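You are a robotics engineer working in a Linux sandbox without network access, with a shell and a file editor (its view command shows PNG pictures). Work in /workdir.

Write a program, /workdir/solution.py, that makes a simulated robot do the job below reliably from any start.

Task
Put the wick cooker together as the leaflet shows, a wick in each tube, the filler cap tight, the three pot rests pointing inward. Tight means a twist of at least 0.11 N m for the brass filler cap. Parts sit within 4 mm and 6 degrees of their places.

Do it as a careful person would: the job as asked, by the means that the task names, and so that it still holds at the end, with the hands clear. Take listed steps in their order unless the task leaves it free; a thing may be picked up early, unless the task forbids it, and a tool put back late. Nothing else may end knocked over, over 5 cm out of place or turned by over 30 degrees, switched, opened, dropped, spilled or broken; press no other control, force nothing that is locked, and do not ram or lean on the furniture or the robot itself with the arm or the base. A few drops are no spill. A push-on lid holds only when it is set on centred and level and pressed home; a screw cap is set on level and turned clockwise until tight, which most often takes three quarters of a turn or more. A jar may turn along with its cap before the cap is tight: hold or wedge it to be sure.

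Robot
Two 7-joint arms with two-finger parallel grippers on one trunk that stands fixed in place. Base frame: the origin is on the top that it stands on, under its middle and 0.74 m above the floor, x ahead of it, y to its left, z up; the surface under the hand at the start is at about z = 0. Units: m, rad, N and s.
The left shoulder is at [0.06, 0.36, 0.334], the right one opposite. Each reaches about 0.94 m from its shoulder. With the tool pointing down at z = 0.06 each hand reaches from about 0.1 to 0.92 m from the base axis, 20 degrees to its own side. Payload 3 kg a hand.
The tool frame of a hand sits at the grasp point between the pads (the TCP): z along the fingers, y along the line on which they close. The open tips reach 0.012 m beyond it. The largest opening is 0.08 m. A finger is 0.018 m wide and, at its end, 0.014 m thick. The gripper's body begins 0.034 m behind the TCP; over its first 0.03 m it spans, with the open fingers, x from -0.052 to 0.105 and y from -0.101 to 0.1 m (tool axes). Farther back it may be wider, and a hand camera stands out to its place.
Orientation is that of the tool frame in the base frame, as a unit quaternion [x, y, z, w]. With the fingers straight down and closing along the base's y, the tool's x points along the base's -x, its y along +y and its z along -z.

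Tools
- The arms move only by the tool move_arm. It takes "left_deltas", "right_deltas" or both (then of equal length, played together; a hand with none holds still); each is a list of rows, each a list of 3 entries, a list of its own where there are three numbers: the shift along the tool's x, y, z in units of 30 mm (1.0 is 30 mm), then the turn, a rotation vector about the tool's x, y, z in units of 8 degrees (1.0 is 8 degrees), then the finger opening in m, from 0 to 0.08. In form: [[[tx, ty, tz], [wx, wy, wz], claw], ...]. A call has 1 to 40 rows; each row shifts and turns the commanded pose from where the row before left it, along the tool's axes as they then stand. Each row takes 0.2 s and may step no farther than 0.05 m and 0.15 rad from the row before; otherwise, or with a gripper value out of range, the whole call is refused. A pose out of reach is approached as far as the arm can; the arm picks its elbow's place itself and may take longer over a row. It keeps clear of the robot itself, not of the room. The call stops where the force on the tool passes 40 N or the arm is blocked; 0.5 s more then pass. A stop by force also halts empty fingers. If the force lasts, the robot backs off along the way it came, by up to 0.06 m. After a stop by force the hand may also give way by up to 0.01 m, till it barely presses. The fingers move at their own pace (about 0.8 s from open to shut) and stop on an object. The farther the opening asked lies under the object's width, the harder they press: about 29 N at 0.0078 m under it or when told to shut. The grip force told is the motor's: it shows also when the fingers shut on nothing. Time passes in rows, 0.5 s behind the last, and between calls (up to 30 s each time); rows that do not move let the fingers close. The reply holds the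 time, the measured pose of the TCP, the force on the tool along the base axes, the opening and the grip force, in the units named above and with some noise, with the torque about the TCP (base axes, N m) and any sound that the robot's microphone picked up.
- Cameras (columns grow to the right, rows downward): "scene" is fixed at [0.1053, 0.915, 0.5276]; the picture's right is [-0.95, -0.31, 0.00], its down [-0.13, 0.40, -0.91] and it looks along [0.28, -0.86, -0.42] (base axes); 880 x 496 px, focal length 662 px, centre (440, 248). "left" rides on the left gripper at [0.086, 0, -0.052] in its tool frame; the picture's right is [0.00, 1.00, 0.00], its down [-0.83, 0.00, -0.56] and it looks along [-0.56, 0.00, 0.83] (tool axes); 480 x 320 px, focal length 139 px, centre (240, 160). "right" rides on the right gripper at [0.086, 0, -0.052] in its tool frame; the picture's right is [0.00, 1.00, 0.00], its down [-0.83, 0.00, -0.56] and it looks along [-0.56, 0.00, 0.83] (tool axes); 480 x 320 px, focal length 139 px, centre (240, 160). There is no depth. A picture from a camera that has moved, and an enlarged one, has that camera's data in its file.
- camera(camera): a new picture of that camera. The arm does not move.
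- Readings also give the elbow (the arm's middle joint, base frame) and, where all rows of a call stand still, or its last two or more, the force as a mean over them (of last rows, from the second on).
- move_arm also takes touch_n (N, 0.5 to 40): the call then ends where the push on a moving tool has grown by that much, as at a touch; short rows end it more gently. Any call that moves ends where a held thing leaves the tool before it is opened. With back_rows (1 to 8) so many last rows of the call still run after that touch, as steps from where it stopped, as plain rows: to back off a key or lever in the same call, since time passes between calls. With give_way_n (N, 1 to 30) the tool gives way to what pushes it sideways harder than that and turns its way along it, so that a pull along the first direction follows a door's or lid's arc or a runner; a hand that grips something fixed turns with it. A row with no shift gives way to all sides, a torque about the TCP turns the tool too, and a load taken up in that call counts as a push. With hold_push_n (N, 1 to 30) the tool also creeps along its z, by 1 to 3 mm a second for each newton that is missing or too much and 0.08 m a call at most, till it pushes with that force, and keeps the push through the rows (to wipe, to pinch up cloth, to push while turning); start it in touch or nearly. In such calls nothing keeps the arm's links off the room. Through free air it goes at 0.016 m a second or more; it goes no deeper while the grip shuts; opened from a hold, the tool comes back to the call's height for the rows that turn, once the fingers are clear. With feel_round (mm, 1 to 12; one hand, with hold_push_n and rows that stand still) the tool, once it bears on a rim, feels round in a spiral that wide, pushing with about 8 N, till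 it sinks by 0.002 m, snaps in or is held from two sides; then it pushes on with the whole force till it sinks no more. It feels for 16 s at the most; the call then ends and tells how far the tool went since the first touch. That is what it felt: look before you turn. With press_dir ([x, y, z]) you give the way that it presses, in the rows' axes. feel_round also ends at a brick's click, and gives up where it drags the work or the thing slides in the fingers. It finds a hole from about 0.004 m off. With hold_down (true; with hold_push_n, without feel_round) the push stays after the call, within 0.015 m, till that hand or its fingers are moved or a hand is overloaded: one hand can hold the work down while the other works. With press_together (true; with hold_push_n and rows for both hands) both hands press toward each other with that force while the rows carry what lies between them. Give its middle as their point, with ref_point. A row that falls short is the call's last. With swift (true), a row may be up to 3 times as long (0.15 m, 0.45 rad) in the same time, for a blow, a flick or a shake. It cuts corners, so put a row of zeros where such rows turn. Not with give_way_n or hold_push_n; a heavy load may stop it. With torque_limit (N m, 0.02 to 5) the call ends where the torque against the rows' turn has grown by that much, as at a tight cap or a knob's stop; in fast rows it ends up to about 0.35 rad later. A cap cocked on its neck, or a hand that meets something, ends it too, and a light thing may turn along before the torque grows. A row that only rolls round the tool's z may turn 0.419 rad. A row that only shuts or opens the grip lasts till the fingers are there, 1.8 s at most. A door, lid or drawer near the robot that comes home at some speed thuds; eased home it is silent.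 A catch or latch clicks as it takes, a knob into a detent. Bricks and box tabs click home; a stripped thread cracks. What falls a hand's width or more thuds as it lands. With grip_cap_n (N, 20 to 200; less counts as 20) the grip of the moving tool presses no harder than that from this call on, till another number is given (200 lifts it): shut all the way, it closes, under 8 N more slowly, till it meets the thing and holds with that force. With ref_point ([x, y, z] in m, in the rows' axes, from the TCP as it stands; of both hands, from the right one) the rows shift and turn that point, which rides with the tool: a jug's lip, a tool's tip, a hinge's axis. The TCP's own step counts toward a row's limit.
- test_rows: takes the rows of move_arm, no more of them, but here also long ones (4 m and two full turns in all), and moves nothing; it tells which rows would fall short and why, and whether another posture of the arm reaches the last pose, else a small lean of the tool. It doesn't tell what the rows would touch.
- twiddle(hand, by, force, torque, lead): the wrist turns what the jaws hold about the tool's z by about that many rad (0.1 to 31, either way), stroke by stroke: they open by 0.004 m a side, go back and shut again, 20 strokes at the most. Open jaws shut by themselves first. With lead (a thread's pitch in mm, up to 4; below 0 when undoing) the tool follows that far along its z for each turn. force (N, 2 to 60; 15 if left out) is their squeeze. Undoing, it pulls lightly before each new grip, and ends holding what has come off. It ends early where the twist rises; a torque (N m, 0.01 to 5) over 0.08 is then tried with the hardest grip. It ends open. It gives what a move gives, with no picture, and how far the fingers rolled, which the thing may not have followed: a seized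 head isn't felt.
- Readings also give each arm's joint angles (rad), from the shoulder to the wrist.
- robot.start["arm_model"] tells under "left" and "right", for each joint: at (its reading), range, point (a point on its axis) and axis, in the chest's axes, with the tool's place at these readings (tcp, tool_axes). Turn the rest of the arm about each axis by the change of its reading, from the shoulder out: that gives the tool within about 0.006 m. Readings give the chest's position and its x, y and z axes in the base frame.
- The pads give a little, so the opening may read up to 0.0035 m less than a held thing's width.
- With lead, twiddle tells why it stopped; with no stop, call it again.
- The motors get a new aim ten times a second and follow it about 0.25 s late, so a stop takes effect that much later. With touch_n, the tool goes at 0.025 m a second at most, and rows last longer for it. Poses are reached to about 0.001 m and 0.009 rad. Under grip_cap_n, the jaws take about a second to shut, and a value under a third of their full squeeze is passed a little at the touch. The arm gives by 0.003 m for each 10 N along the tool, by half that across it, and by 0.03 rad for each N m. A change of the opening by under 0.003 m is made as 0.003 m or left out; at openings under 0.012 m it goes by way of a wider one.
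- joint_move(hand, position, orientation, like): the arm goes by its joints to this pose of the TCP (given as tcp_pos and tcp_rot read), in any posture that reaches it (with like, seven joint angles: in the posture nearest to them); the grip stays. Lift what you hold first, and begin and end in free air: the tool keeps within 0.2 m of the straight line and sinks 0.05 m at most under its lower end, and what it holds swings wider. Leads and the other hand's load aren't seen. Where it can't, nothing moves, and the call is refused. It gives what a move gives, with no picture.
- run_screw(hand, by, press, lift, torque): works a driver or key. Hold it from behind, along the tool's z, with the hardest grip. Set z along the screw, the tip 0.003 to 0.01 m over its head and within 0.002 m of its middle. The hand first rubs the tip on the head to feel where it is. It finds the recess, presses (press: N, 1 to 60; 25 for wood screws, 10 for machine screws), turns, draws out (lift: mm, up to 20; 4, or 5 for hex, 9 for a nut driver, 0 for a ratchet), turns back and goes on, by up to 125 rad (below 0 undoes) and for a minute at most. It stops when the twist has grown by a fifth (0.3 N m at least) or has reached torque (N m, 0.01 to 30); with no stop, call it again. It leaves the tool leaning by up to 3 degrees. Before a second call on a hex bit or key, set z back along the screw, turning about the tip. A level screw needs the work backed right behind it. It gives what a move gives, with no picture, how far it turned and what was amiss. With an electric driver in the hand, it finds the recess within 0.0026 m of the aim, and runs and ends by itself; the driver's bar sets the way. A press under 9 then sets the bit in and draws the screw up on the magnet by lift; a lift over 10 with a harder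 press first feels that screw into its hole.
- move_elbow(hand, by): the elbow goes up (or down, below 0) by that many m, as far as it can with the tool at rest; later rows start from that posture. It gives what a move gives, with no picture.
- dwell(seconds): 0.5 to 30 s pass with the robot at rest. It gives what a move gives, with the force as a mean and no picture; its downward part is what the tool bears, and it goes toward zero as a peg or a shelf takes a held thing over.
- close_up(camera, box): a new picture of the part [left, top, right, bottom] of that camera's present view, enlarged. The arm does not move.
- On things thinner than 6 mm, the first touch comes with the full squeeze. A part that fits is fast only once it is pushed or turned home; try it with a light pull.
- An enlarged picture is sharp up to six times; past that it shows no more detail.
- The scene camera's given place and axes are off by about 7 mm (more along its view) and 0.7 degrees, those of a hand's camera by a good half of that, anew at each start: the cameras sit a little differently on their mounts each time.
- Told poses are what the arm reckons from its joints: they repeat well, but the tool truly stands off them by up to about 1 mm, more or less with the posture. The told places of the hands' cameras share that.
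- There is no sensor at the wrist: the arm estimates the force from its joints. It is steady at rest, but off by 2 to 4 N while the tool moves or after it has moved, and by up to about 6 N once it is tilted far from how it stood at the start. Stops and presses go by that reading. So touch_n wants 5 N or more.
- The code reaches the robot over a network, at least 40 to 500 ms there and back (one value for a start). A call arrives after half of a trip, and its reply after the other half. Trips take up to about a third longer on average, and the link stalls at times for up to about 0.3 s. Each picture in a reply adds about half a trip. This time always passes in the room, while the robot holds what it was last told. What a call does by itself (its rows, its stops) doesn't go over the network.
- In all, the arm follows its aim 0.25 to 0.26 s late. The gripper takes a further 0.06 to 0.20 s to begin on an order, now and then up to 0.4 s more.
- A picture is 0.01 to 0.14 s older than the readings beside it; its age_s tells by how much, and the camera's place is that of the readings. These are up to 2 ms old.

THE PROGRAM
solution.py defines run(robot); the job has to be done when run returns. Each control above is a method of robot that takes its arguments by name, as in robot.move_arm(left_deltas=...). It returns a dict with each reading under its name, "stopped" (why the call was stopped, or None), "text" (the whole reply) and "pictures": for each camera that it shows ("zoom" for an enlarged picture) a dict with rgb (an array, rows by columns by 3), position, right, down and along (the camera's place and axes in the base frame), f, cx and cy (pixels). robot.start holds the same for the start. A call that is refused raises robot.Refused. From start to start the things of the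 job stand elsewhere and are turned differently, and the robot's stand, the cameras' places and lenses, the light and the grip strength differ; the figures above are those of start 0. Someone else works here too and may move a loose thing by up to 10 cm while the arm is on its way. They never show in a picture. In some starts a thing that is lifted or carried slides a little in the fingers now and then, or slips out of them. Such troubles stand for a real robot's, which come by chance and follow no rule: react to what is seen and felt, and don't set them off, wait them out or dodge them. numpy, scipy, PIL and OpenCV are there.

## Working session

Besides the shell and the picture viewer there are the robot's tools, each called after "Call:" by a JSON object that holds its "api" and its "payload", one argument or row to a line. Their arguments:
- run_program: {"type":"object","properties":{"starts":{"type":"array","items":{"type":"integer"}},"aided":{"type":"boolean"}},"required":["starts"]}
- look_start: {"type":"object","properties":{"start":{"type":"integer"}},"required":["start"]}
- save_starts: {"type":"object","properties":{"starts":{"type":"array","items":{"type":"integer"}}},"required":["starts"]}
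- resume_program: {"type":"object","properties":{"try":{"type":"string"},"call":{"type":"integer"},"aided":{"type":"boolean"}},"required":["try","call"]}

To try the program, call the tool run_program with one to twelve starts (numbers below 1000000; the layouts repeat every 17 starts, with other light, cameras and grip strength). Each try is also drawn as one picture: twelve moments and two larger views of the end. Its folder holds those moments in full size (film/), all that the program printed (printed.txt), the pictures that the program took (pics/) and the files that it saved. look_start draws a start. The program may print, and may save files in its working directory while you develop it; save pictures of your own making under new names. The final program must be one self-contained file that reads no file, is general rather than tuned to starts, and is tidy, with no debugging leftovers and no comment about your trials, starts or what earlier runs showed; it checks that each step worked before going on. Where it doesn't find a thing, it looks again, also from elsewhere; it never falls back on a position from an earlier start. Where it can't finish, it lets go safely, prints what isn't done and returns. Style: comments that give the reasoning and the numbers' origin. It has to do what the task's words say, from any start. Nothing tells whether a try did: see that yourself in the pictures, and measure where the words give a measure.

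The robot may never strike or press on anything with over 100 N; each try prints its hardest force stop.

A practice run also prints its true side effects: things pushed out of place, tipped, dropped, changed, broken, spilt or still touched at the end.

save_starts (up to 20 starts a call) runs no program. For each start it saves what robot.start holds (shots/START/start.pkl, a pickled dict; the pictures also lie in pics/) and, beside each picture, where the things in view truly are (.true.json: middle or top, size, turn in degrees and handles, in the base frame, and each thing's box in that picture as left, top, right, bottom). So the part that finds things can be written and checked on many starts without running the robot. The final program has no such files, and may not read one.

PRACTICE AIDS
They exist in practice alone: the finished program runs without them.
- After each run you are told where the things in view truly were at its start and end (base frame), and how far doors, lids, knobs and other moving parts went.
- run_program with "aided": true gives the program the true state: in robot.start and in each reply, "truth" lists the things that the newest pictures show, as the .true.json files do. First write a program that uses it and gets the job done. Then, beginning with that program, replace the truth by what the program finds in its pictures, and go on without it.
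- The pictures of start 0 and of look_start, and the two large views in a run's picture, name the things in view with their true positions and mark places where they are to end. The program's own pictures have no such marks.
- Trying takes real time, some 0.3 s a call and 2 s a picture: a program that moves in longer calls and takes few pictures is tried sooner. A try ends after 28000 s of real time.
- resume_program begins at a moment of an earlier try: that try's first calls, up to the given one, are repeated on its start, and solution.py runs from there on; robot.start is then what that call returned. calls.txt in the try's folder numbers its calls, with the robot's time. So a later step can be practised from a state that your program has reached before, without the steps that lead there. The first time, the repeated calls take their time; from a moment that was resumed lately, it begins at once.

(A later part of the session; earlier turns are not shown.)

```bash
cd /workdir; cat src/g_job.py | sed -n 1,420p
```

```text
# ----------------------------------------------------------------------------------------------
# The job
# ----------------------------------------------------------------------------------------------
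Handling = namedtuple('Handling', 'name depth wall width opening release entry drop')
# depth: how far the fingertips reach down over the part. wall: the radius at which a part too wide
# for the jaws is pinched by its wall. width: what the jaws then read. opening, release: the jaws before
# and after. entry: the height over its seat at which the part first meets something. drop: the height
# at which it is let go; the shield's is what keeps the inner finger above the wide sleeve's rim.
HANDLING = {
    'cap': Handling('filler cap', .011, 0, .0259, .042, .04, .009, 0),
    'wick': Handling('wick', .02, 0, .0089, .024, .018, .043, .001),
    'narrow': Handling('narrow sleeve', .021, 0, .0573, .076, .066, .066, .001),
    'wide': Handling('wide sleeve', .016, .0484, .003, .02, .008, .085, .001),
    'shield': Handling('wind shield', .0105, .0652, .003, .02, .008, .095, .014),
    'spreader': Handling('flame spreader', .012, 0, .0138, .03, .026, .008, .001),
    'rest': Handling('pot rest', .02, 0, .0052, .025, .016, .03, .001),
}
SLEEVES = ('narrow', 'wide', 'shield')
CAP_LOOSE, CAP_TIGHT = .061, .058  # the height of the cap's foot over the tank's
CAP_TORQUE = .2  # N m: well over the .11 that is asked for, and short of the .3 that turns the tank
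CAP_JAWS = .034  # opened wider, the fingers would graze the tubes as they go round the cap
PROBES = np.array([[0, 0, -.15], [.08, 0, 0]])  # points of the tool by which two poses are compared
SLIDE = .02  # the farthest that a part can slide down in the fingers and still be held
PUSH_STEP = .008  # less than a holder is wide, so that a foreseen push cannot skip one
PUSH_TILTS = [(0, 0, 0), (0, .35, 0), (0, -.35, 0), (.3, 0, 0), (-.3, 0, 0)]  # they swing the palm off a tall thing
SEEN = .5  # the least share of an outline that counts as seeing the thing


class Step:
    """A step of the leaflet: a kind of part and its seat in the tank's frame."""

    def __init__(self, kind, seat):
        self.kind, self.seat, self.how = kind, seat, HANDLING[kind]
        self.chances = 0  # how many more attempts the present grip on a part gets
        self.part, self.done = None, False  # the part that has been set there; whether it was seen to be right


def leaflet_steps():
    return ([Step('cap', Pose(NECK + CAP_LOOSE * UP))]
            + [Step('wick', Pose(tube + PLATE_TOP * UP)) for tube in TUBES]
            + [Step('narrow', Pose(PLATE_TOP * UP)), Step('wide', Pose(PLATE_TOP * UP)),
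               Step('shield', Pose(TANK_TOP * UP)),
               Step('spreader', Pose((PLATE_TOP + .0845 - .008) * UP))]  # its spigot dips 8 mm into the narrow sleeve
            + [Step('rest', socket.shifted(TANK_TOP * UP)) for socket in SOCKETS])


def opening_for(part, tool):
    """How far the jaws open to go round a part; a lying one may be askew to the 18 mm wide pads."""
    if not part.lies():
        return HANDLING[part.kind].opening
    sine = abs(tool.R[:, 1] @ part.pose.R[:, 2])
    return (part.shape.girth + .018 * sine) / np.sqrt(1 - sine**2) + .009


def spins(kind, fine=False):
    """The turns about its axis that make no difference to a part."""
    degrees = 360 if kind == 'rest' else 3 if fine else 15
    return [Pose(R=turn(UP * angle)) for angle in np.radians(np.arange(0, 360, degrees))]


def grips(kind, fine=False):
    """Ways to hold a standing part: the tool's lean and its pose in the part's frame. Fine ones suit tight spots."""
    how = HANDLING[kind]
    depth = max(how.depth - .005, .007) if fine else how.depth
    leans = np.radians(sorted(np.arange(-48, 49, 8 if fine else 12), key=abs))
    for lean, yaw in product(leans, (0, np.pi) if how.wall or kind == 'rest' else (0,)):
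        # The middle of the pads, such that a fingertip's lowest corner is at the wanted depth.
        R = tool_rotation(yaw, lean)
        pads = (SHAPES[kind].height - depth + .007 * np.cos(lean) + .009 * abs(np.sin(lean))) * UP + [0, how.wall, 0]
        yield lean, Pose(pads - .005 * R[:, 2], R)


def reaching_down(pads, R, lowest):
    """The tool's pose with the pads at this point, or as near to it as the fingertips may go down."""
    tool = Pose(pads - .004 * R[:, 2], R)
    return tool.shifted(max(lowest - tool(corners(FINGER))[:, 2].min(), 0) * UP)


def across(part, lean, skew, ground):
    """Tool poses across a lying part, which leave 36 mm at the end that the fingers lean to for the other hand."""
    depths = np.linspace(.036, part.shape.height - .011, 7)
    for end, depth in product((1,) if part.kind == 'rest' else (1, -1), depths):
        axis = end * part.pose.R[:, 2]
        R = tool_rotation(np.arctan2(axis[1], axis[0]) + skew, np.arcsin(axis[2]) + lean)
        pads = part.middle() + (part.shape.height / 2 - depth) * axis * (-1 if lean < 0 else 1)
        yield reaching_down(pads, R, ground(pads) + .0005)


def pushes(part):
    """Ways to push a lying part: a point on its axis, the direction, and its poses after each PUSH_STEP."""
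    middle, half, axis = part.middle(), part.shape.height / 2, part.pose.R[:, 2]
    ahead, aside = unit(axis * [1, 1, 0]), unit(np.cross(UP, axis))
    for sign, (way, offset) in product((1, -1), ((ahead, 0), (aside, 0), (aside, .7), (aside, -.7))):
        # A rod's friction resists a turn as if it acted at about half of its half length.
        moment = np.cross(offset * half * ahead, sign * way)
        spin = moment / (.55 * half)**2
        shifts = PUSH_STEP * np.arange(1, 11) / (1 + spin @ moment)
        poses = [Pose(middle + shift * sign * way, turn(shift * spin)) @ Pose(-middle) @ part.pose
                 for shift in shifts if abs(shift * spin[2]) < 1]
        yield middle + offset * half * axis, sign * way, poses


def behind(part, tool, way):
    """The tool's pose, drawn back against the direction of a push till the shut fingers are 4 mm off the part."""
    while box_gap(FINGER, tool.inverse()(part.skin())) < .004:
        tool = tool.shifted(-.002 * way)
    return tool


def meeting_poses(taker, towards, y):
    """Poses for a hand that holds a part out to the other one, whose tool frame it has at `taker`.

    Together the hands form a V that points down, or ahead and down.
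    """
    def axes(middle, side):
        return np.c_[middle, side, np.cross(middle, side)]

    own = axes(unit(UP + taker.R[:, 2]), unit(UP - taker.R[:, 2]))
    return [Pose([x, y, .26], turn([0, -pitch, 0]) @ turn([roll, 0, 0]) @ axes(-UP, [0, towards, 0]) @ own.T)
            for x, pitch, roll in product((.42, .46, .5), (0, .3, .6), (0, .25, -.25))]


def centred(part, tool, width):
    """The part's pose in the tool's frame, once the pads have moved it to their middle and set it square."""
    hold, grip = tool.inverse() @ part.pose, part.pose.inverse() @ tool
    side = unit(grip.R[:, 1] * ([1, 1, 0] if part.kind != 'rest' else [1, 0, 0] if width > .008 else [0, 1, 0]))
    anchor = grip.p - side * (grip.p @ side - np.copysign(HANDLING[part.kind].wall, grip.p @ side))
    sine = np.cross(hold.R @ side, [0, 1, 0])
    R = turn(unit(sine) * np.arcsin(np.linalg.norm(sine))) @ hold.R
    return Pose(hold(anchor) * [1, 0, 1] - R @ anchor, R)


def way_out(part):
    """From a grip on the part to where the open fingers are clear of it."""
    return (part.shape.flat + .025) * UP if part.lies() else (HANDLING[part.kind].depth + .015) * part.pose.R[:, 2]


def framing(part, margin=.012):
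    return around(part.pose, part.shape.radius + margin, -margin / 2, part.shape.height + margin / 2)


def retry(times, action, *arguments):
    for attempt in range(times):
        try:
            return action(*arguments)
        except Trouble as trouble:
            if attempt == times - 1:
                raise
            print('Trying again: %s.' % trouble)


class Job:
    def __init__(self, robot):
        self.arms = [Arm(robot, side) for side in ('right', 'left')]
        self.bench = Bench(self.arms)
        self.steps = leaflet_steps()
        self.failures = []  # an arm's side and a tool pose that it did not get to
        self.dead_ends = []  # where parts were believed to be, but could not be taken
        self.dice = np.random.default_rng(0)

    # Getting to know the place ----------------------------------------------------------------
    def get_ready(self):
        for arm in self.arms:
            arm.go(arm.aim.shifted(max(.34 - arm.aim.p[2], 0) * UP))
        self.find_board()
        for arm in self.arms:
            retry(4, self.calibrate, arm)
        retry(3, self.find_tank)
        for patch in self.patches():
            if any(self.missing(kind) for kind in HANDLING):
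                self.scan(patch)
        if not self.missing('rest'):
            self.bench.floor = TALLEST_LOOSE

    def find_board(self):
        bench, views = self.bench, []
        for x, lean in ((.42, -.4), (.5, -.6), (.36, -.1), (.46, -.2)):
            for arm in self.arms:
                with suppress(Trouble):
                    bench.travel(arm, Pose([x, .75 * arm.pivots[0][1], .34], tool_rotation(0, lean)))
                    view = arm.picture()
                    arm.cast = colour_cast(view)
                    views.append(view)
            if len({view.arm for view in views}) == 2:
                chart = Chart(views, [.35, 0], [.4, .8], .004)
                board, tank = next(guesses('board', chart, 1), None), next(guesses('tank', chart, 1), None)
                if board and tank:
                    bench.board, bench.tank = Fit(board, views, [.01, .01, 0, 0, 0, .03]).search(.01).pose(), tank
                    return
        raise Trouble('the board with the tank was not found')

    def calibrate(self, arm):
        """A camera sits up to a centimetre off its told place; the tank's tubes serve to measure that."""
        tank = self.bench.tank
        views = self.bench.look(arm, framing(tank, .03), .22)
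        mouths = sight_tubes(views[0], tank.pose.p) if views else []
        if len(mouths) < 6:
            self.guess_tank(arm)
            raise Trouble('the tubes could not be made out')
        tank.pose = Pose(np.r_[mouths.mean(0)[:2], BOARD_TOP])
        views = self.bench.look(arm, around(tank.pose, .072, TUBE_TOP, TUBE_TOP), .15, 5)
        arm.mount, tank.pose = solve_mount(views, tank.pose.p)

    def guess_tank(self, arm):
        tank = self.bench.tank
        views = self.bench.look(arm, framing(tank, .11), .3, 2)
        guess = next(guesses('tank', Chart(views, tank.pose.p, .25), 1), None) if views else None
        if not guess:
            raise Trouble('the tank was not found')
        self.bench.move_tank(Pose(guess.pose.p, tank.pose.R))

    def find_tank(self):
        """Find the tank and the way it is turned afresh, with a free hand."""
        bench = self.bench
        arm = min(self.arms, key=lambda arm: (bool(arm.load), np.linalg.norm(arm.tool.p - bench.tank.pose.p)))
        views = bench.look(arm, framing(bench.tank), .22, 3)
        guess = next(guesses('tank', Chart(views, bench.tank.pose.p, .14), 1), None) if views else None
        fit = guess and turn_tank(guess, views, bench.mounted())
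        if not fit or fit.support < SEEN:
            self.guess_tank(arm)
            raise Trouble('the tank could not be made out')
        bench.move_tank(fit.pose())

    def see_tank(self, views):
        """Measure the tank in new views: it stands loose, and any touch may have shifted it."""
        bench = self.bench
        fit = Fit(bench.tank, views, [.002, .002, .0002, 0, 0, .01], others=bench.things()).search(.002)
        if fit.support < SEEN:
            retry(3, self.find_tank)
            raise Trouble('the tank was not where it had been')
        bench.move_tank(fit.pose())

    def missing(self, kind):
        return sum(step.kind == kind for step in self.steps) - sum(part.kind == kind for part in self.bench.things())

    def patches(self):
        """Places to look at: the board's halves first, then its parts and surroundings more closely."""
        spots = [(-.03, -.24), (-.03, .25), (.03, -.22), (0, .2), (0, .42), (0, -.42), (0, 0)]
        return [self.bench.board([x, y, 0]) for x, y in spots + [(-.2, y) for y in (-.2, .2, 0, -.42, .42)]]

    def scan(self, middle, radius=.22, fallen=None):
        """Look over a patch of the bench for whatever is missing; of the kind `fallen` also in odd places."""
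        bench = self.bench
        arm = max(self.arms, key=lambda arm: (not arm.load, len(bench.viewpoints(arm, middle, .33)[0])))
        views = bench.look(arm, around(Pose(middle), radius, 0, .06), .33, 3)
        if len(views) < 2:
            return
        chart = Chart(views, middle, radius + .08)
        for kind in filter(self.missing, HANDLING):
            for guess in guesses(kind, chart, 12):
                taken = any(np.linalg.norm((guess.pose.p - thing.pose.p)[:2]) < (.1 if thing is bench.tank else .02)
                            for thing in bench.things())
                if self.missing(kind) and not taken and not self.suspect(guess):
                    fit = locate(guess, views, bench.things(), bench.ground)
                    if fit.support > (.65 if kind == 'rest' else SEEN):  # a rest's leg matches any upright edge
                        bench.parts.append(Part(kind, fit.pose()))
                        if kind in ('wick', 'rest'):  # their holders stay behind
                            bench.holders = np.r_[bench.holders, around(Pose(fit.pose().p), .01, .015, .026)]
        if fallen and self.missing(fallen):
            self.find_fallen(fallen, chart)

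    def find_fallen(self, kind, chart):
        """A part that has fallen may lie on its side, or stand on the tank or on what is mounted there."""
        bench, eyes = self.bench, [view.camera().p for view in chart.views]
        rough = list(lying_guesses(kind, chart, 6)) if kind in FALLS_AS else []
        if kind != 'rest':
            for base in BOARD_TOP + np.array([TANK_TOP, PLATE_TOP] + [TUBE_TOP, .131, .15] * (kind != 'wick')):
                rough += [guess for guess in guesses(kind, chart, 8, base)
                          if np.linalg.norm((guess.pose.p - bench.tank.pose.p)[:2]) < .11]
        known = np.array([thing.middle() for thing in bench.things() if thing.kind == kind] + [np.full(3, np.inf)])
        fits = [locate(guess, chart.views, bench.things(), bench.ground) for guess in rough
                if bench.hidden(guess.sketch(), eyes).mean() < .5 and not self.suspect(guess)
                and (guess.lies() or np.linalg.norm((known - guess.middle())[:, :2], axis=1).min() > .009)]
        for fit in sorted(fits, key=lambda fit: -fit.support):
            part = Part(kind, fit.pose())
            colour = stands_out(part, chart.views, bench.things()) if part.lies() else .42
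            # Off the board more is asked, above all high up, since a cloth's stripes can match .8 of an outline.
            asked = 1 if bench.ground(part.middle()) else 1.25 + 20 * max(part.middle()[2] - part.shape.girth, 0)
            if fit.support > max(SEEN, asked - colour):
                bench.parts.append(part)
                return

    def suspect(self, guess):
        """The leaflet's drawings match many an outline, and a spot that has failed twice may hold nothing."""
        middle = guess.middle()
        return self.bench.room(middle) < -.003 or sum(np.linalg.norm(middle - end) < .02 for end in self.dead_ends) > 1

    def loose(self, kind):
        return [part for part in self.bench.things() if part.kind == kind and not part.seat]

    def choose(self, step):
        """A loose part for the step, with a plan to take it. What was lost from sight is searched for first."""
        bench, patches = self.bench, self.patches()
        for part in [part for part in bench.parts if part.kind == step.kind and part.lost]:
            bench.parts.remove(part)
            self.dead_ends.append(part.middle())
            spot = part.middle() * [1, 1, 0]
            self.scan(spot, .15, step.kind)
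            patches.sort(key=lambda patch: np.linalg.norm(patch - spot))
        for patch in patches:
            if not self.loose(step.kind):
                self.scan(patch, .18, step.kind)
        # The nearest part first, but one that lies low is easier to take when the others are gone.
        seat = bench.tank.pose(step.seat.p)
        parts = sorted(self.loose(step.kind), key=lambda part: np.linalg.norm(part.pose.p - seat)
                       + (part.lies() and part.middle()[2] < TANK_TOP))
        for part in parts:
            with suppress(Trouble):
                return part, *self.plan(part, step, self.arms)
        with suppress(Trouble):
            if parts and parts[-1].lies():
                self.push(parts[-1])
        for part in parts:
            part.lost = True  # pushed, or perhaps seen wrongly
        if not parts:
            self.dead_ends.clear()
        raise Trouble('no %s was found within reach' % step.how.name)

    # Planning ---------------------------------------------------------------------------------
    def failed(self, arm, pose):
        """How often the arm has failed at this pose, with poses nearby counting in part."""
        return sum(np.exp(-np.sum((pose(PROBES) - failed(PROBES))**2) / .08**2)
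                   for side, failed in self.failures if side == arm.side)

    def easiest(self, arm, part, poses, opening, ways, sight):
        """Of these tool poses at a part, the one with the most room along `ways` and the best view, and its cost."""
        bench, clearance = self.bench, Clearance(self.bench, arm, opening, part)
        shifts = [np.zeros(3)] + [share * way for way in ways for share in (.5, 1)]
        joints, room = arm.postures([pose.shifted(shift) for shift in shifts for pose in poses])
        joints, room = joints.reshape(len(shifts), -1, 7), room.reshape(len(shifts), -1).min(0)
        # Cloths lie beyond the board's ends, so the hand had better stay low over the board only.
        hull = np.array([bench.board.inverse()(pose(corners(np.r_[BODY, clearance.fingers]))) for pose in poses])
        overhang = np.max(ramp(np.abs(hull[..., 1]), BOARD_HALF[1], .46) * ramp(hull[..., 2], .13, 0), 1)
        hidden = bench.hidden(sight, [pose(arm.eye.p) for pose in poses], part)
        costs = np.where(room > .05, .1 / np.maximum(room, .05) + 2 * overhang + 2 * hidden, np.inf)
        costs += [4 * self.failed(arm, pose) for pose in poses]
        best, least = None, np.inf
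        for index in np.argsort(costs):
            if costs[index] < least and clearance.gaps(joints[:1, index]).min() > -.001:
                fingers, body = clearance.gaps(joints[:, index]).min(0)
                cost = costs[index] + 2 * np.exp(-fingers / .002) + 3 * np.exp(-body / .008)
                if fingers > -.001 and body > .002 and cost < least:
                    best, least = poses[index], cost
        return best, least

    def at_part(self, arm, part, poses):
        opening = opening_for(part, poses[0])
        if opening > OPEN:
            return None, np.inf
        rise = .09 if part.lies() else .04
        return self.easiest(arm, part, poses, opening, [way_out(part) + rise * UP], part.sketch())

    def at_seat(self, arm, step, grip):
        how = step.how
        placed = Part(step.kind, self.bench.tank.pose @ step.seat.shifted(how.drop * UP))
        poses = [placed.pose @ spin @ grip for spin in spins(step.kind)]
        mouth = around(placed.pose, .004, *2 * [how.entry - how.drop + .002])
        return self.easiest(arm, placed, poses, how.release, [(self.clear_height(step) + .005) * UP], mouth)

    def clear_height(self, step):
        """How high over its seat a part passes over all that is on the tank."""
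        tops = [part.seat.p[2] + part.shape.height for part in self.bench.mounted()]
        return max(tops + [TUBE_TOP]) + SLIDE - step.seat.p[2]

    def plan(self, part, step, arms):
        """The arm and the grip that suit both the part's place and its seat, and the tool's pose at the part."""
        best = (self.plan_fallen if part.lies() else self.plan_standing)(part, step, arms)
        if not best:
            raise Trouble('the %s cannot be reached' % step.how.name)
        return best

    def plan_standing(self, part, step, arms):
        best, least = None, np.inf
        for fine in (False, True):
            for (lean, grip), arm in product(grips(part.kind, fine), arms):
                cost = 2.5 * abs(lean) + 1.5 * np.linalg.norm((part.pose.p - arm.pivots[0])[:2]) + .5 * fine
                if cost < least:
                    poses = [part.pose @ spin @ grip for spin in spins(part.kind, fine)]
                    pose, at_part = self.at_part(arm, part, poses)
                    cost += at_part
                if cost < least:
                    cost += self.at_seat(arm, step, grip)[1]
                if cost < least:
                    best, least = (arm, pose), cost
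            if least < 6:  # more means a gap of a few millimetres, or a pose that has failed before
                break
        return best

    def plan_fallen(self, part, step, arms):
        """One hand lifts a fallen part and the other mounts it. Closing pads turn a part that lies askew to them."""
        best, least, ground = None, np.inf, self.bench.ground
        others = self.bench.obstacles(part)
        others = others[np.abs(others[:, 2] - part.middle()[2]) < .025] * [1, 1, 0]

        def jams(tool):
            turned = tool @ centred(part, tool, part.shape.girth)
            axis = turned(np.linspace(.002, part.shape.height - .002, 40)[:, None] * UP) * [1, 1, 0]
            return ball_gap(axis, part.shape.girth / 2 - .002, others) < 0

        for arm in arms:
            taker = self.bench.other(arm)
            at_seat = min(self.at_seat(taker, step, grip)[1] for lean, grip in grips(part.kind) if abs(lean) < .3)
            # Leaning backwards would put the camera where the other hand's palm needs to be for a rest.
            leans = (0, .35) + (-.35, -.7) * (part.kind != 'rest')
            for lean, skew in product(leans, sorted(np.radians(np.arange(-60, 61, 15)), key=abs)):
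                cost = at_seat + 4 * abs(lean) + 4 * abs(skew)
                poses = [pose for pose in across(part, lean, skew, ground)
                         if cost < least and self.failed(arm, pose) < 1.5 and not jams(pose)]
                pose, at_part = self.at_part(arm, part, poses) if poses else (None, np.inf)
                if cost + at_part < least:
                    best, least, free_end = (arm, pose), cost + at_part, pose.R[:, 0] * (1 if lean < 0 else -1)
        if best and free_end @ part.pose.R[:, 2] < 0:  # both ends are alike: call the free one the top
            part.pose = part.pose @ Pose(part.shape.height * UP, turn([np.pi, 0, 0]))
        return best

    def plan_push(self, part):
        """The arm, the tool's pose and the way of the push that leaves the most room for a palm across the part."""
        bench, half = self.bench, part.shape.height / 2
        others = KDTree(np.vstack([bench.obstacles(part)] + [around(Pose(arm.pivots[0] * [1, 1, 0]), .1, .03, .06)
                                                             for arm in self.arms]))
```

```bash
cd /workdir; cat src/g_job.py | sed -n 420,790p
```

```text
                                                             for arm in self.arms]))
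        nearest = min(others.query(part.skin())[0].min() - .001, .006)

        def crowding(pose):
            bar = np.linspace(-.1, .1, 21)[:, None] * unit(np.cross(UP, pose.R[:, 2])) + .05 * UP
            palms = pose(np.array([.4, 1, 1.6])[:, None] * half * UP)[:, None] + bar
            return ramp(np.minimum(others.query(palms)[0], bench.room(palms)), .035, 0).mean(1).min()

        options = []
        for point, way, poses in pushes(part):
            luck = self.dice.random()  # so that a push that does not help is not repeated for ever
            free = takewhile(lambda pose: others.query(pose(part.shape.skin))[0].min() > nearest, poses)
            options += [(20 * crowding(pose) + luck, point, way, count * PUSH_STEP + .004)
                        for count, pose in enumerate(free, 1) if count > 1]
        best, least = None, np.inf
        options.sort(key=lambda option: option[0])
        for (cost, point, way, length), tilt, arm in product(options, PUSH_TILTS, self.arms):
            cost += 2 * np.linalg.norm(tilt)
            if cost + 2 < least:
                lowest, turns = bench.ground(point) + .0015, map(tool_rotation, np.radians(np.arange(0, 360, 15)))
                poses = [behind(part, reaching_down(point, R @ turn(tilt), lowest), way) for R in turns]
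                pose, at_part = self.easiest(arm, part, poses, 0, [.12 * UP, length * way], part.sketch())
                if cost + at_part < least:
                    best, least = (arm, pose, length * way), cost + at_part
        if not best:
            raise Trouble('there is no room to push the %s' % HANDLING[part.kind].name)
        return best

    @contextmanager
    def attempt(self, arm, pose):
        """Remember a pose that the arm could not get to, so that the next plan differs."""
        try:
            yield
        except Trouble:
            self.failures.append((arm.side, pose))
            raise

    # Handling ---------------------------------------------------------------------------------
    def confirm(self, part, views):
        """Measure a loose part again. If the newest view does not bear it out, it has been moved."""
        things, before = self.bench.things(), part.pose
        fit = locate(part, views, things, self.bench.ground, .003)
        part.pose = fit.pose()
        if part.kind != 'rest':  # keep the grip's side, whatever turn about its axis the fit gave the part
            part.pose = Pose(part.pose.p, before.R @ turn(swing(before.R.T @ fit.pose().R[:, 2])))
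        newest = Fit(part, views[-1:], [.001] * 3 + [.02] * 3, others=things).descend(np.zeros(6), .0015)
        if min(fit.support, newest.support) < SEEN:
            part.lost = True
            raise Trouble('the %s is not where it was' % HANDLING[part.kind].name)

    def approach(self, arm, part, step, views):
        """Bring the open fingers over the part, adding to the views of it; returns the tool's pose for the grip."""
        for _ in range(3):
            _, grasp = self.plan(part, step, [arm])
            grip = part.pose.inverse() @ grasp
            arm.set_jaw(opening_for(part, grasp))
            with self.attempt(arm, grasp):
                self.bench.travel(arm, grasp.shifted(way_out(part)))
            views.append(arm.picture(framing(part)))
            self.confirm(part, views)
            if np.linalg.norm(rotvec_of(grasp.R.T @ part.pose.R @ grip.R)) < .15:  # else the plan no longer holds
                return part.pose @ grip
        raise Trouble('the views of the %s do not agree' % step.how.name)

    def pick(self, step):
        part, arm, grasp = self.choose(step)
        count = 2 if part.lies() else 1  # a single view does not tell a lying part's slope
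        views = self.bench.look(arm, framing(part), .13 + part.shape.radius, count, part, [grasp(arm.eye.p)])
        if views:
            self.confirm(part, views)
        grasp = self.approach(arm, part, step, views)
        how, out, opening = step.how, way_out(part), arm.jaw
        arm.go(grasp.shifted(out))
        try:
            with self.attempt(arm, grasp):
                deeper = .003 * part.lies()  # the fingertips feel for what it lies on
                short = arm.probe(grasp.shifted(-deeper * UP))
                if short > .003 + 1.5 * deeper:
                    raise Trouble('the fingers met something on the way to the %s' % how.name)
                if deeper and short > .001:
                    arm.go(Pose(arm.tool.p + .0005 * UP, arm.aim.R))
                self.confirm(part, views + [arm.picture(framing(part))])
                if not how.width - .002 < arm.set_jaw(0) < (part.shape.girth if part.lies() else how.width) + .0016:
                    raise Trouble('the jaws read %.4f m on the %s' % (arm.width, how.name))
        except Trouble:
            part.lost = True
            arm.set_jaw(opening)
            arm.go(arm.aim.shifted(out), .01)
            raise
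        arm.take(part, centred(part, arm.tool, arm.width), Part(part.kind, part.pose))
        step.chances = 2
        arm.go(arm.aim.shifted(.04 * UP), .008)
        return arm

    def push(self, part):
        """Shove a fallen part with the shut fingertips out of a spot where the wide palm has no room."""
        arm, start, way = self.plan_push(part)
        self.bench.take_turn(arm)
        arm.set_jaw(0)
        with self.attempt(arm, start):
            self.bench.travel(arm, start.shifted(.05 * UP))
        if arm.probe(start) < .002:
            arm.probe(start.shifted(way))
        arm.go(arm.aim.shifted(.06 * UP - .002 * unit(way)), .008)

    def plan_meeting(self, giver, taker, step):
        """The giver's pose and the taker's grip that leave both arms the most room."""
        y = self.bench.tank.pose.p[1]
        y += np.copysign(.18, giver.tool.p[1] - y)  # beside the tank, so that nothing could fall into it
        options = []
        for lean, grip in grips(step.kind):
            grip = max((spin @ grip for spin in spins(step.kind)), key=lambda grip: (giver.hold @ grip).R[2, 0])
            held = giver.hold @ grip
            # The taker's camera points away from the giver, and the hands are at least 80 degrees apart.
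            if held.R[2, 0] > -.5 and held.R[2, 2] < .17 and self.at_seat(taker, step, grip)[0]:
                poses = meeting_poses(held, np.sign(taker.pivots[0][1]), y)
                room = np.minimum(giver.postures(poses)[1], taker.postures([pose @ held for pose in poses])[1])
                if room.max() > 0:
                    options.append((min(room.max(), .3) - .3 * abs(lean), poses[room.argmax()], grip))
        if not options:
            raise Trouble('the other hand could not take the %s over' % step.how.name)
        return max(options, key=lambda option: option[0])[1:]

    def hand_over(self, giver, step):
        """Let the other hand take a fallen part by its top, as if it stood."""
        bench, part, how, taker = self.bench, giver.load, step.how, self.bench.other(giver)
        bench.take_turn(giver)
        part.pose = giver.tool @ giver.hold
        fit = Fit(part, [giver.picture(framing(part, .02))], [.003, .0005, .002, .05, .15, .03], giver.tool).search()
        if fit.support < SEEN:
            raise Trouble('the %s cannot be made out in the fingers' % how.name)
        giver.hold = giver.tool.inverse() @ fit.pose()
        meeting, grip = self.plan_meeting(giver, taker, step)
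        taker.set_jaw(how.opening)
        bench.travel(giver, meeting)
        part.pose = giver.tool @ giver.hold
        out = .05 * part.pose.R[:, 2]
        bench.travel(taker, (part.pose @ grip).shifted(out))
        try:
            views = [giver.picture(framing(part, .025)), taker.picture(framing(part, .025))]
            fit = Fit(part, views, [.003, .002, .003, .03, .3, .03], giver.tool @ Pose([0, 0, .008]))
            for angle in sorted(np.arange(-.8, .81, .05), key=abs):  # it may have swung about the line between the pads
                fit.descend(np.r_[0, 0, 0, 0, angle, 0], .004)
            part.pose = fit.pose()
            giver.hold = giver.tool.inverse() @ part.pose
            if abs(fit.change[4]) > .2:
                raise Trouble('the %s has swung in the fingers' % how.name)
            taker.go((part.pose @ grip).shifted(out))
            if taker.probe(part.pose @ grip) > .003 or abs(taker.set_jaw(0) - how.width) > .0016:
                raise Trouble('the other hand did not get hold of the %s' % how.name)
        except Trouble:
            taker.set_jaw(how.opening)
            taker.go(taker.aim.shifted(out))
            raise
        giver.load = None
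        taker.take(part, centred(part, taker.tool, taker.width), None)
        step.chances = 2
        giver.set_jaw(giver.grip + .016)
        giver.go(giver.aim.shifted(-.08 * giver.aim.R[:, 2]))
        return taker

    def measure_load(self, arm):
        """See how the part now sits in the fingers. It can slide down or swing there, but it hardly moves sideways."""
        others = [thing for thing in self.bench.things() if thing is not arm.load]
        part, jaws = Part(arm.load.kind, arm.tool @ arm.hold), arm.tool.R[:, 1]
        level = unit(np.cross(jaws, UP))
        frame = Pose(arm.tool.p, np.c_[level, jaws, np.cross(level, jaws)])
        slack = np.array([.0003, .0003, .003, .015, .06, .02])
        if part.kind == 'rest':
            views = [arm.picture(np.array([end - 1.3 * way, end + 1.3 * way]))
                     for end, way in rest_ends(part, arm.tool(arm.eye.p))]
            part.pose = rest_by_ends(part, views, slack, frame)
            slack *= [0, 1, 0, 1, 0, 1]
        else:
            views = [arm.picture(framing(part, .008))]
            if part.kind == 'wick':  # its far end tells most about its swing
                views.append(arm.picture(around(part.pose, .02, -.02, .02)))
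        fit = Fit(part, views, slack, frame, others).search(.003)
        if fit.support < SEEN:
            raise Trouble('the %s cannot be made out in the fingers' % HANDLING[part.kind].name)
        arm.hold = arm.tool.inverse() @ fit.pose()

    def line_up(self, arm, step, seat):
        """Bring the load to this pose in the tank's frame, with both measured by the same camera."""
        tank = self.bench.tank
        for _ in range(3):
            self.measure_load(arm)
            views = [arm.picture(framing(tank, .004))]
            if step.kind in ('cap', 'wick', 'rest'):
                views.append(arm.picture(around(tank.pose @ step.seat, .03, 0, step.how.entry)))
            self.see_tank(views)
            goal = tank.pose @ seat @ arm.hold.inverse()
            mend = arm.aim.inverse() @ goal
            arm.go(goal, .005)
            if np.linalg.norm(mend.p) < .003 and np.linalg.norm(rotvec_of(mend.R)) < .03:
                return

    def beside_socket(self, arm, step, short):
        """A rest stands as high beside its socket as in it, but there its leg shows down to the foot."""
        pose, inside = (arm.tool @ arm.hold).shifted(-short * UP), step.how.entry - step.how.drop
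        view = arm.picture(around(pose, .02, -.01, .06))
        facing = np.clip(pose.inverse()(view.camera().p), [-.006, -.0025, 0], [.006, .0025, 0])
        end = strip_end(view, pose(facing + (inside + .02) * UP), pose(facing - .015 * UP))
        return end is not None and pose.inverse()(end)[2] < inside / 3

    def insert(self, arm, step, seat):
        """From high over the seat, lower the load till it may be let go."""
        how, high, low = step.how, self.clear_height(step), step.how.entry + SLIDE

        def level(height):
            goal = self.bench.tank.pose @ seat.shifted(height * UP) @ arm.hold.inverse()
            return arm.aim.shifted((goal.p - arm.aim.p) * UP)

        self.line_up(arm, step, seat.shifted(high * UP))
        if high > low + .03 and arm.probe(level(low)) < .003:
            self.line_up(arm, step, seat.shifted(low * UP))
        short = arm.probe(level(how.drop))
        # A wick or a rest that stops this near to the bottom of its hole has only slid in the fingers.
        play = SLIDE if step.kind in ('wick', 'rest') else .003
        if play < short < how.entry + play and step.kind not in SLEEVES:  # on the hole's rim
            arm.feel_round()
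            short = arm.probe(level(how.drop))
        if short > play or step.kind == 'rest' and self.beside_socket(arm, step, short):
            # To the camera a long slide looks like a swing, but the height at which the rim was met tells it.
            early = np.clip(short + how.drop - how.entry, 0, play + .005)
            arm.hold = arm.tool.inverse() @ (arm.tool @ arm.hold).shifted(-early * UP)
            arm.go(level(high), .008)
            raise Trouble('the %s did not go into its seat' % how.name)

    def place(self, arm, step):
        bench, part, how = self.bench, arm.load, step.how
        bench.take_turn(arm)
        pose, _ = self.at_seat(arm, step, arm.hold.inverse())
        if not pose:
            raise Trouble('the seat of the %s cannot be reached with this grip' % how.name)
        seat = Pose(step.seat.p, (bench.tank.pose.inverse() @ pose @ arm.hold).R)
        bench.travel(arm, pose.shifted((self.clear_height(step) - how.drop) * UP))
        with suppress(Slip):  # what slips out right over its seat may well drop into it
            self.insert(arm, step, seat)
        arm.load, step.part = None, part
        arm.set_jaw(how.release)
        part.seat, part.pose, part.lost = seat, bench.tank.pose @ seat, False
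        arm.go(arm.aim.shifted((how.depth + .025) * UP), .008)

    def open_ground(self, arm):
        """A tool pose that lowers the load onto the board, as far as can be from all else."""
        bench = self.bench
        spots = bench.board([[x, y, BOARD_TOP] for x, y in product((-.08, -.04, 0, .04), np.arange(-.3, .31, .03))])
        room = KDTree(bench.obstacles(arm.load)[:, :2]).query(spots[:, :2])[0]
        reach = max(arm.hold(arm.load.shape.skin)[:, 2].max(), .013)
        for spot in spots[np.argsort(-room)[:20]]:
            poses = [Pose(spot + reach * UP, tool_rotation(yaw)) for yaw in np.radians(np.arange(0, 360, 15))]
            pose, _ = self.easiest(arm, arm.load, poses, HANDLING[arm.load.kind].release, [.06 * UP], spot[None])
            if pose:
                return pose
        raise Trouble('there is no room to set the %s down' % HANDLING[arm.load.kind].name)

    def set_down(self, arm):
        """Put the load back where it stood; one that had fallen goes where it is easier to take."""
        part, stood = arm.load, arm.source and not arm.source.lies()
        home = arm.source.pose @ arm.hold.inverse() if stood else self.open_ground(arm)
        self.bench.take_turn(arm)
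        self.bench.travel(arm, home.shifted(.05 * UP))
        if arm.probe(home) > .02 and stood:  # on the rim of its holder
            arm.feel_round()
            arm.probe(arm.aim.shifted((home.p - arm.aim.p) * UP))
        arm.load, part.pose, part.lost = None, arm.tool @ arm.hold, True
        arm.set_jaw(HANDLING[part.kind].release)
        arm.go(arm.aim.shifted(.05 * UP), .008)

    def sits_right(self, part, views):
        """The task allows 4 mm and 6 degrees; a little of that is kept for the error of the measurement."""
        fit = Fit(part, views, [.001, .001, .003, .03, .03, .03], others=self.bench.things()).search(.003)
        off = part.pose.inverse() @ fit.pose()
        middle = part.shape.height / 2 * UP
        shift, lean = np.linalg.norm(off(middle) - middle), np.linalg.norm(swing(off.R[:, 2]))
        return fit.support > SEEN and shift < .0035 and lean < np.radians(5.5)

    def check_seated(self, step, arm):
        """Look from where the hand is, and in doubt from elsewhere. A part that sits wrong counts as loose."""
        bench, part = self.bench, step.part
        if self.sits_right(part, [arm.picture(framing(part))]):
            return
        retry(3, self.find_tank)
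        views = bench.look(arm, framing(part, .025), .14 + part.shape.radius, 3, part)
        if not self.sits_right(part, views):
            step.part, step.done, part.seat = None, False, None
            self.confirm(part, views)
            raise Trouble('the %s does not sit in its place' % step.how.name)

    def plan_strokes(self, cap):
        """The arm, the grip on the cap and the widest stroke for which the turning hand clears everything."""
        # The palm sweeps over the tubes, so the cap is taken near its top.
        grips = [Pose((cap.shape.height + .004) * UP, tool_rotation(yaw)) for yaw in -np.radians(np.arange(0, 360, 10))]
        options = []
        for arm in self.arms:
            joints, room = arm.postures([cap.pose @ grip.shifted((CAP_TIGHT - CAP_LOOSE) * UP) for grip in grips])
            free = (room > .1) & (Clearance(self.bench, arm, CAP_JAWS, cap).gaps(joints).min(1) > .001)
            free &= np.abs(joints[:, 6] - arm.limits[6].mean()) < 2  # near the wrist's limits twiddle takes other ways
            for first in range(len(grips)):
                # 10 degrees are kept before a stroke, and 30 behind it for twiddle's trial of the torque.
                stroke = min(np.radians(10 * (np.argmin(np.roll(free, 1 - first)) - 5)), 2)
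                merit = stroke + min(room[first], .4) - .1 * abs(joints[first, 6] - .3)
                options.append((merit, stroke, arm, grips[first]))
        _, stroke, arm, grip = max(options, key=lambda option: option[0])
        if stroke < .15:
            raise Trouble('there is no room to turn the filler cap')
        return arm, grip, stroke

    def tighten(self, cap):
        """Turn the cap till the torque has been reached twice running, and see that it has sunk home."""
        bench = self.bench
        arm, grip, stroke = self.plan_strokes(cap)
        bench.take_turn(arm)
        arm.set_jaw(CAP_JAWS)
        bench.travel(arm, cap.pose @ grip.shifted(.03 * UP))
        self.see_tank([arm.picture(framing(bench.tank))])
        arm.go(cap.pose @ grip.shifted(.03 * UP))
        if arm.probe(cap.pose @ grip) > .003:
            raise Trouble('the fingers met something on the way to the filler cap')
        turned = proofs = 0
        while proofs < 2 and turned < 20:  # the thread has two turns
            sunk = min(turned / (4 * np.pi), 1) * (CAP_LOOSE - CAP_TIGHT)
            arm.go(cap.pose @ grip.shifted(-sunk * UP))
            rolled, tight = arm.twiddle(stroke, CAP_TORQUE)
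            turned, proofs = turned + rolled, proofs + 1 if tight else 0
        arm.go(arm.aim.shifted(.04 * UP), .008)
        cap.seat = Pose(NECK + CAP_TIGHT * UP, cap.seat.R)
        bench.move_tank(bench.tank.pose)
        views = bench.look(arm, framing(cap, .05), .16, 2, cap)
        self.see_tank(views)
        fit = Fit(cap, views, [.0005, .0005, .002, .02, .02, 0], others=bench.things()).search(.003)
        if proofs < 2 or fit.support < SEEN or fit.change[2] > (CAP_LOOSE - CAP_TIGHT) / 2:
            raise Trouble('the filler cap is not screwed home')

    def mount(self, step):
        """Do a step, from wherever the last attempt left off."""
        if not step.part:
            arm = next((arm for arm in self.arms if arm.load), None) or self.pick(step)
            step.chances -= 1
            if step.chances < 0:
                self.set_down(arm)
                raise Trouble('the %s needs another grip' % step.how.name)
            if arm.source and arm.source.lies():
                arm = self.hand_over(arm, step)
            self.place(arm, step)
            self.check_seated(step, arm)
        if step.kind == 'cap':
            self.tighten(step.part)
        step.done = True


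def run(robot):
    job = Job(robot)
    try:
        job.get_ready()
        for step in job.steps:
            retry(12, job.mount, step)
        print('The cooker is put together.')
    except Trouble as trouble:
        left = ', '.join(step.how.name for step in job.steps if not step.done)
        print('Giving up: %s. Not mounted: %s.' % (trouble, left))
    for arm in job.arms:
        with suppress(Trouble):
            if arm.load:
                retry(2, job.set_down, arm)
            job.bench.park(arm)
```

```bash
cd /workdir; cat build.py; cat dryall.sh; cat debug_tail.py; cat ed.py
```

```text
import glob,sys
parts=[open(f).read().strip('\n') for f in sorted(glob.glob('/workdir/src/*.py'))]
text='\n\n\n'.join(parts)+'\n'
if 'final' not in sys.argv: text+=open('/workdir/debug_tail.py').read()
open('/workdir/solution.py','w').write(text)
print(len(text.splitlines()),'lines')
export OMP_NUM_THREADS=1 OPENBLAS_NUM_THREADS=1; (python fake.py 0 1 2 3 4 5 6 7 8 > v/o1.txt 2>&1 & python fake.py 9 10 11 12 13 14 15 16 > v/o2.txt 2>&1; wait); cat v/o1.txt v/o2.txt | grep -v "^twiddle\|^The cooker" | uniq


# ---- development only -------------------------------------------------------------------------
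import pickle, time, traceback, sys
np.set_printoptions(suppress=True, linewidth=200, precision=4)
_OUT, _print = [], print
def print(*a, **k):
    line = ' '.join(map(str, a)); _OUT.append(line)
    if sys._getframe(1).f_code.co_name in ('retry', 'run', 'report') or _STATE.get('replay'): _print(line if _STATE.get('replay') else '#%d %s' % (len(_LOG), line))
_LOG, _STATE = [], {'truth': None, 't': 0, 'n': 0, 'pic': 0}
_NAME = {'cap': 'filler cap', 'spreader': 'spreader', 'wick': 'cotton wick', 'rest': 'pot rest', 'narrow': 'narrow', 'wide': 'wide', 'shield': 'shield', 'tank': 'tank', 'board': 'board'}
def _pack(r):
    r = dict(r)
    r['pictures'] = {k: dict(p, rgb=cv2.imencode('.png', p['rgb'])[1]) for k, p in (r.get('pictures') or {}).items()}
    return r
class _Recorder:
    def __init__(s, robot):
        s.robot, s.start, s.Refused = robot, robot.start, robot.Refused
        _LOG.append(('start', {}, _pack(robot.start)))
    def __getattr__(s, name):
        def call(**kw):
            try: r = getattr(s.robot, name)(**kw)
            except s.Refused as e:
                _LOG.append((name, kw, str(e))); print('   REFUSED', name, str(e)[:200]); raise
            _LOG.append((name, kw, _pack(r))); _STATE['t'] = r.get('time_s', _STATE['t']); _STATE['n'] += 1
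            if r.get('pictures'): _STATE['truth'] = r.get('truth'); _STATE['pic'] = len(_LOG) - 1
            if r.get('stopped'): print('   STOP', len(_LOG) - 1, name, r['stopped'])
            if 'sound' in r or 'heard' in r['text'] or 'thud' in r['text']: print('   SOUND', len(_LOG) - 1, r.get('sound'), r['text'][-150:].replace('\n', ' '))
            return r
        return call
def _mm(v): return '[' + ' '.join('%.1f' % (1000 * x) for x in v) + ']'
def _versus(kind, pose):
    ts = [t for t in _STATE['truth'] or [] if _NAME[kind] in t['name']]
    if not ts: return ''
    mid = pose([.017, 0, .064] if kind == 'rest' else [0, 0, SHAPES[kind].height / 2])
    t = min(ts, key=lambda t: np.linalg.norm(t['centre'] - mid))
    return 'err %s true tilt %s' % (_mm(mid - t['centre']), t['tilt'])
def _wrap(owner, name, after=None, before=None):
    f = getattr(owner, name)
    def g(*a, **k):
        if before: before(*a, **k)
        r = f(*a, **k)
        if after: after(r, *a, **k)
        return r
    setattr(owner, name, g)
def _fit(r, self, *a, **k):
    who = sys._getframe(2).f_code.co_name
    if who in ('search', 'hop'): return
    P = self.pose()
    print('    fit #%d %s %s n%d sup %.2f d %s %s tilt %.1f %s' % (_STATE['pic'], who, self.part.kind, len(self.views), self.support, _mm(self.change[:3]), np.degrees(self.change[3:]).round(1), np.degrees(np.arccos(min(P.R[2, 2], 1))), _versus(self.part.kind, P)))
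_wrap(Fit, 'search', _fit); _wrap(Fit, 'descend', _fit)
_wrap(Job, 'mount', before=lambda s, k, *a: print('== %s  call %d t %.0f cpu %.0f' % (k.kind, len(_LOG), _STATE['t'], time.process_time())))
_wrap(Job, 'scan', before=lambda s, m, *a: print('  scan', m))
_wrap(Job, 'plan', lambda r, s, p, *a: print('  plan', r[0].side, r[1].p, 'lean %.0f yaw %.0f' % (np.degrees(np.arcsin(-r[1].R[2, 0])), np.degrees(np.arctan2(-r[1].R[0, 1], r[1].R[1, 1])))))
_wrap(Job, 'plan_push', lambda r, s, p: print('  push', r[0].side, r[1].p, 'lean %.0f yaw %.0f' % (np.degrees(np.arcsin(-r[1].R[2, 0])), np.degrees(np.arctan2(-r[1].R[0, 1], r[1].R[1, 1]))), 'way', r[2], 'call', len(_LOG)))
_wrap(Job, 'pick', lambda r, s, *a: print('  picked call %d w %.4f' % (len(_LOG), r.width)))
_wrap(Job, 'hand_over', lambda r, s, *a: print('  handed over call %d w %.4f' % (len(_LOG), r.width)))
_wrap(Job, 'calibrate', lambda r, s, a: print('  mount', a.side, _mm(a.mount[:3]), np.degrees(a.mount[3:]).round(2)))
_run = run
def run(robot):
    _STATE['replay'] = robot.__class__.__name__ == 'Replayer'
    try: _run(_Recorder(robot))
    except Exception: print(traceback.format_exc())
    print('calls %d t %.0f cpu %.0f' % (len(_LOG), _STATE['t'], time.process_time()))
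    if not _STATE['replay']:
        pickle.dump(_LOG, open('log.pkl', 'wb')); open('debug.txt', 'w').write('\n'.join(_OUT) + '\n')
def edit(p,*pairs):
    s=open(p).read()
    for a,b in pairs:
        assert s.count(a)==1,(p,s.count(a),a)
        s=s.replace(a,b)
    open(p,'w').write(s)
def swap(p,a,b,new):
    """replace from the start of a up to the start of b (None: to the end)"""
    s=open(p).read(); assert s.count(a)==1,(a,s.count(a)); i=s.index(a); j=len(s) if b is None else s.index(b,i+1)
    open(p,'w').write(s[:i]+new+s[j:])
```

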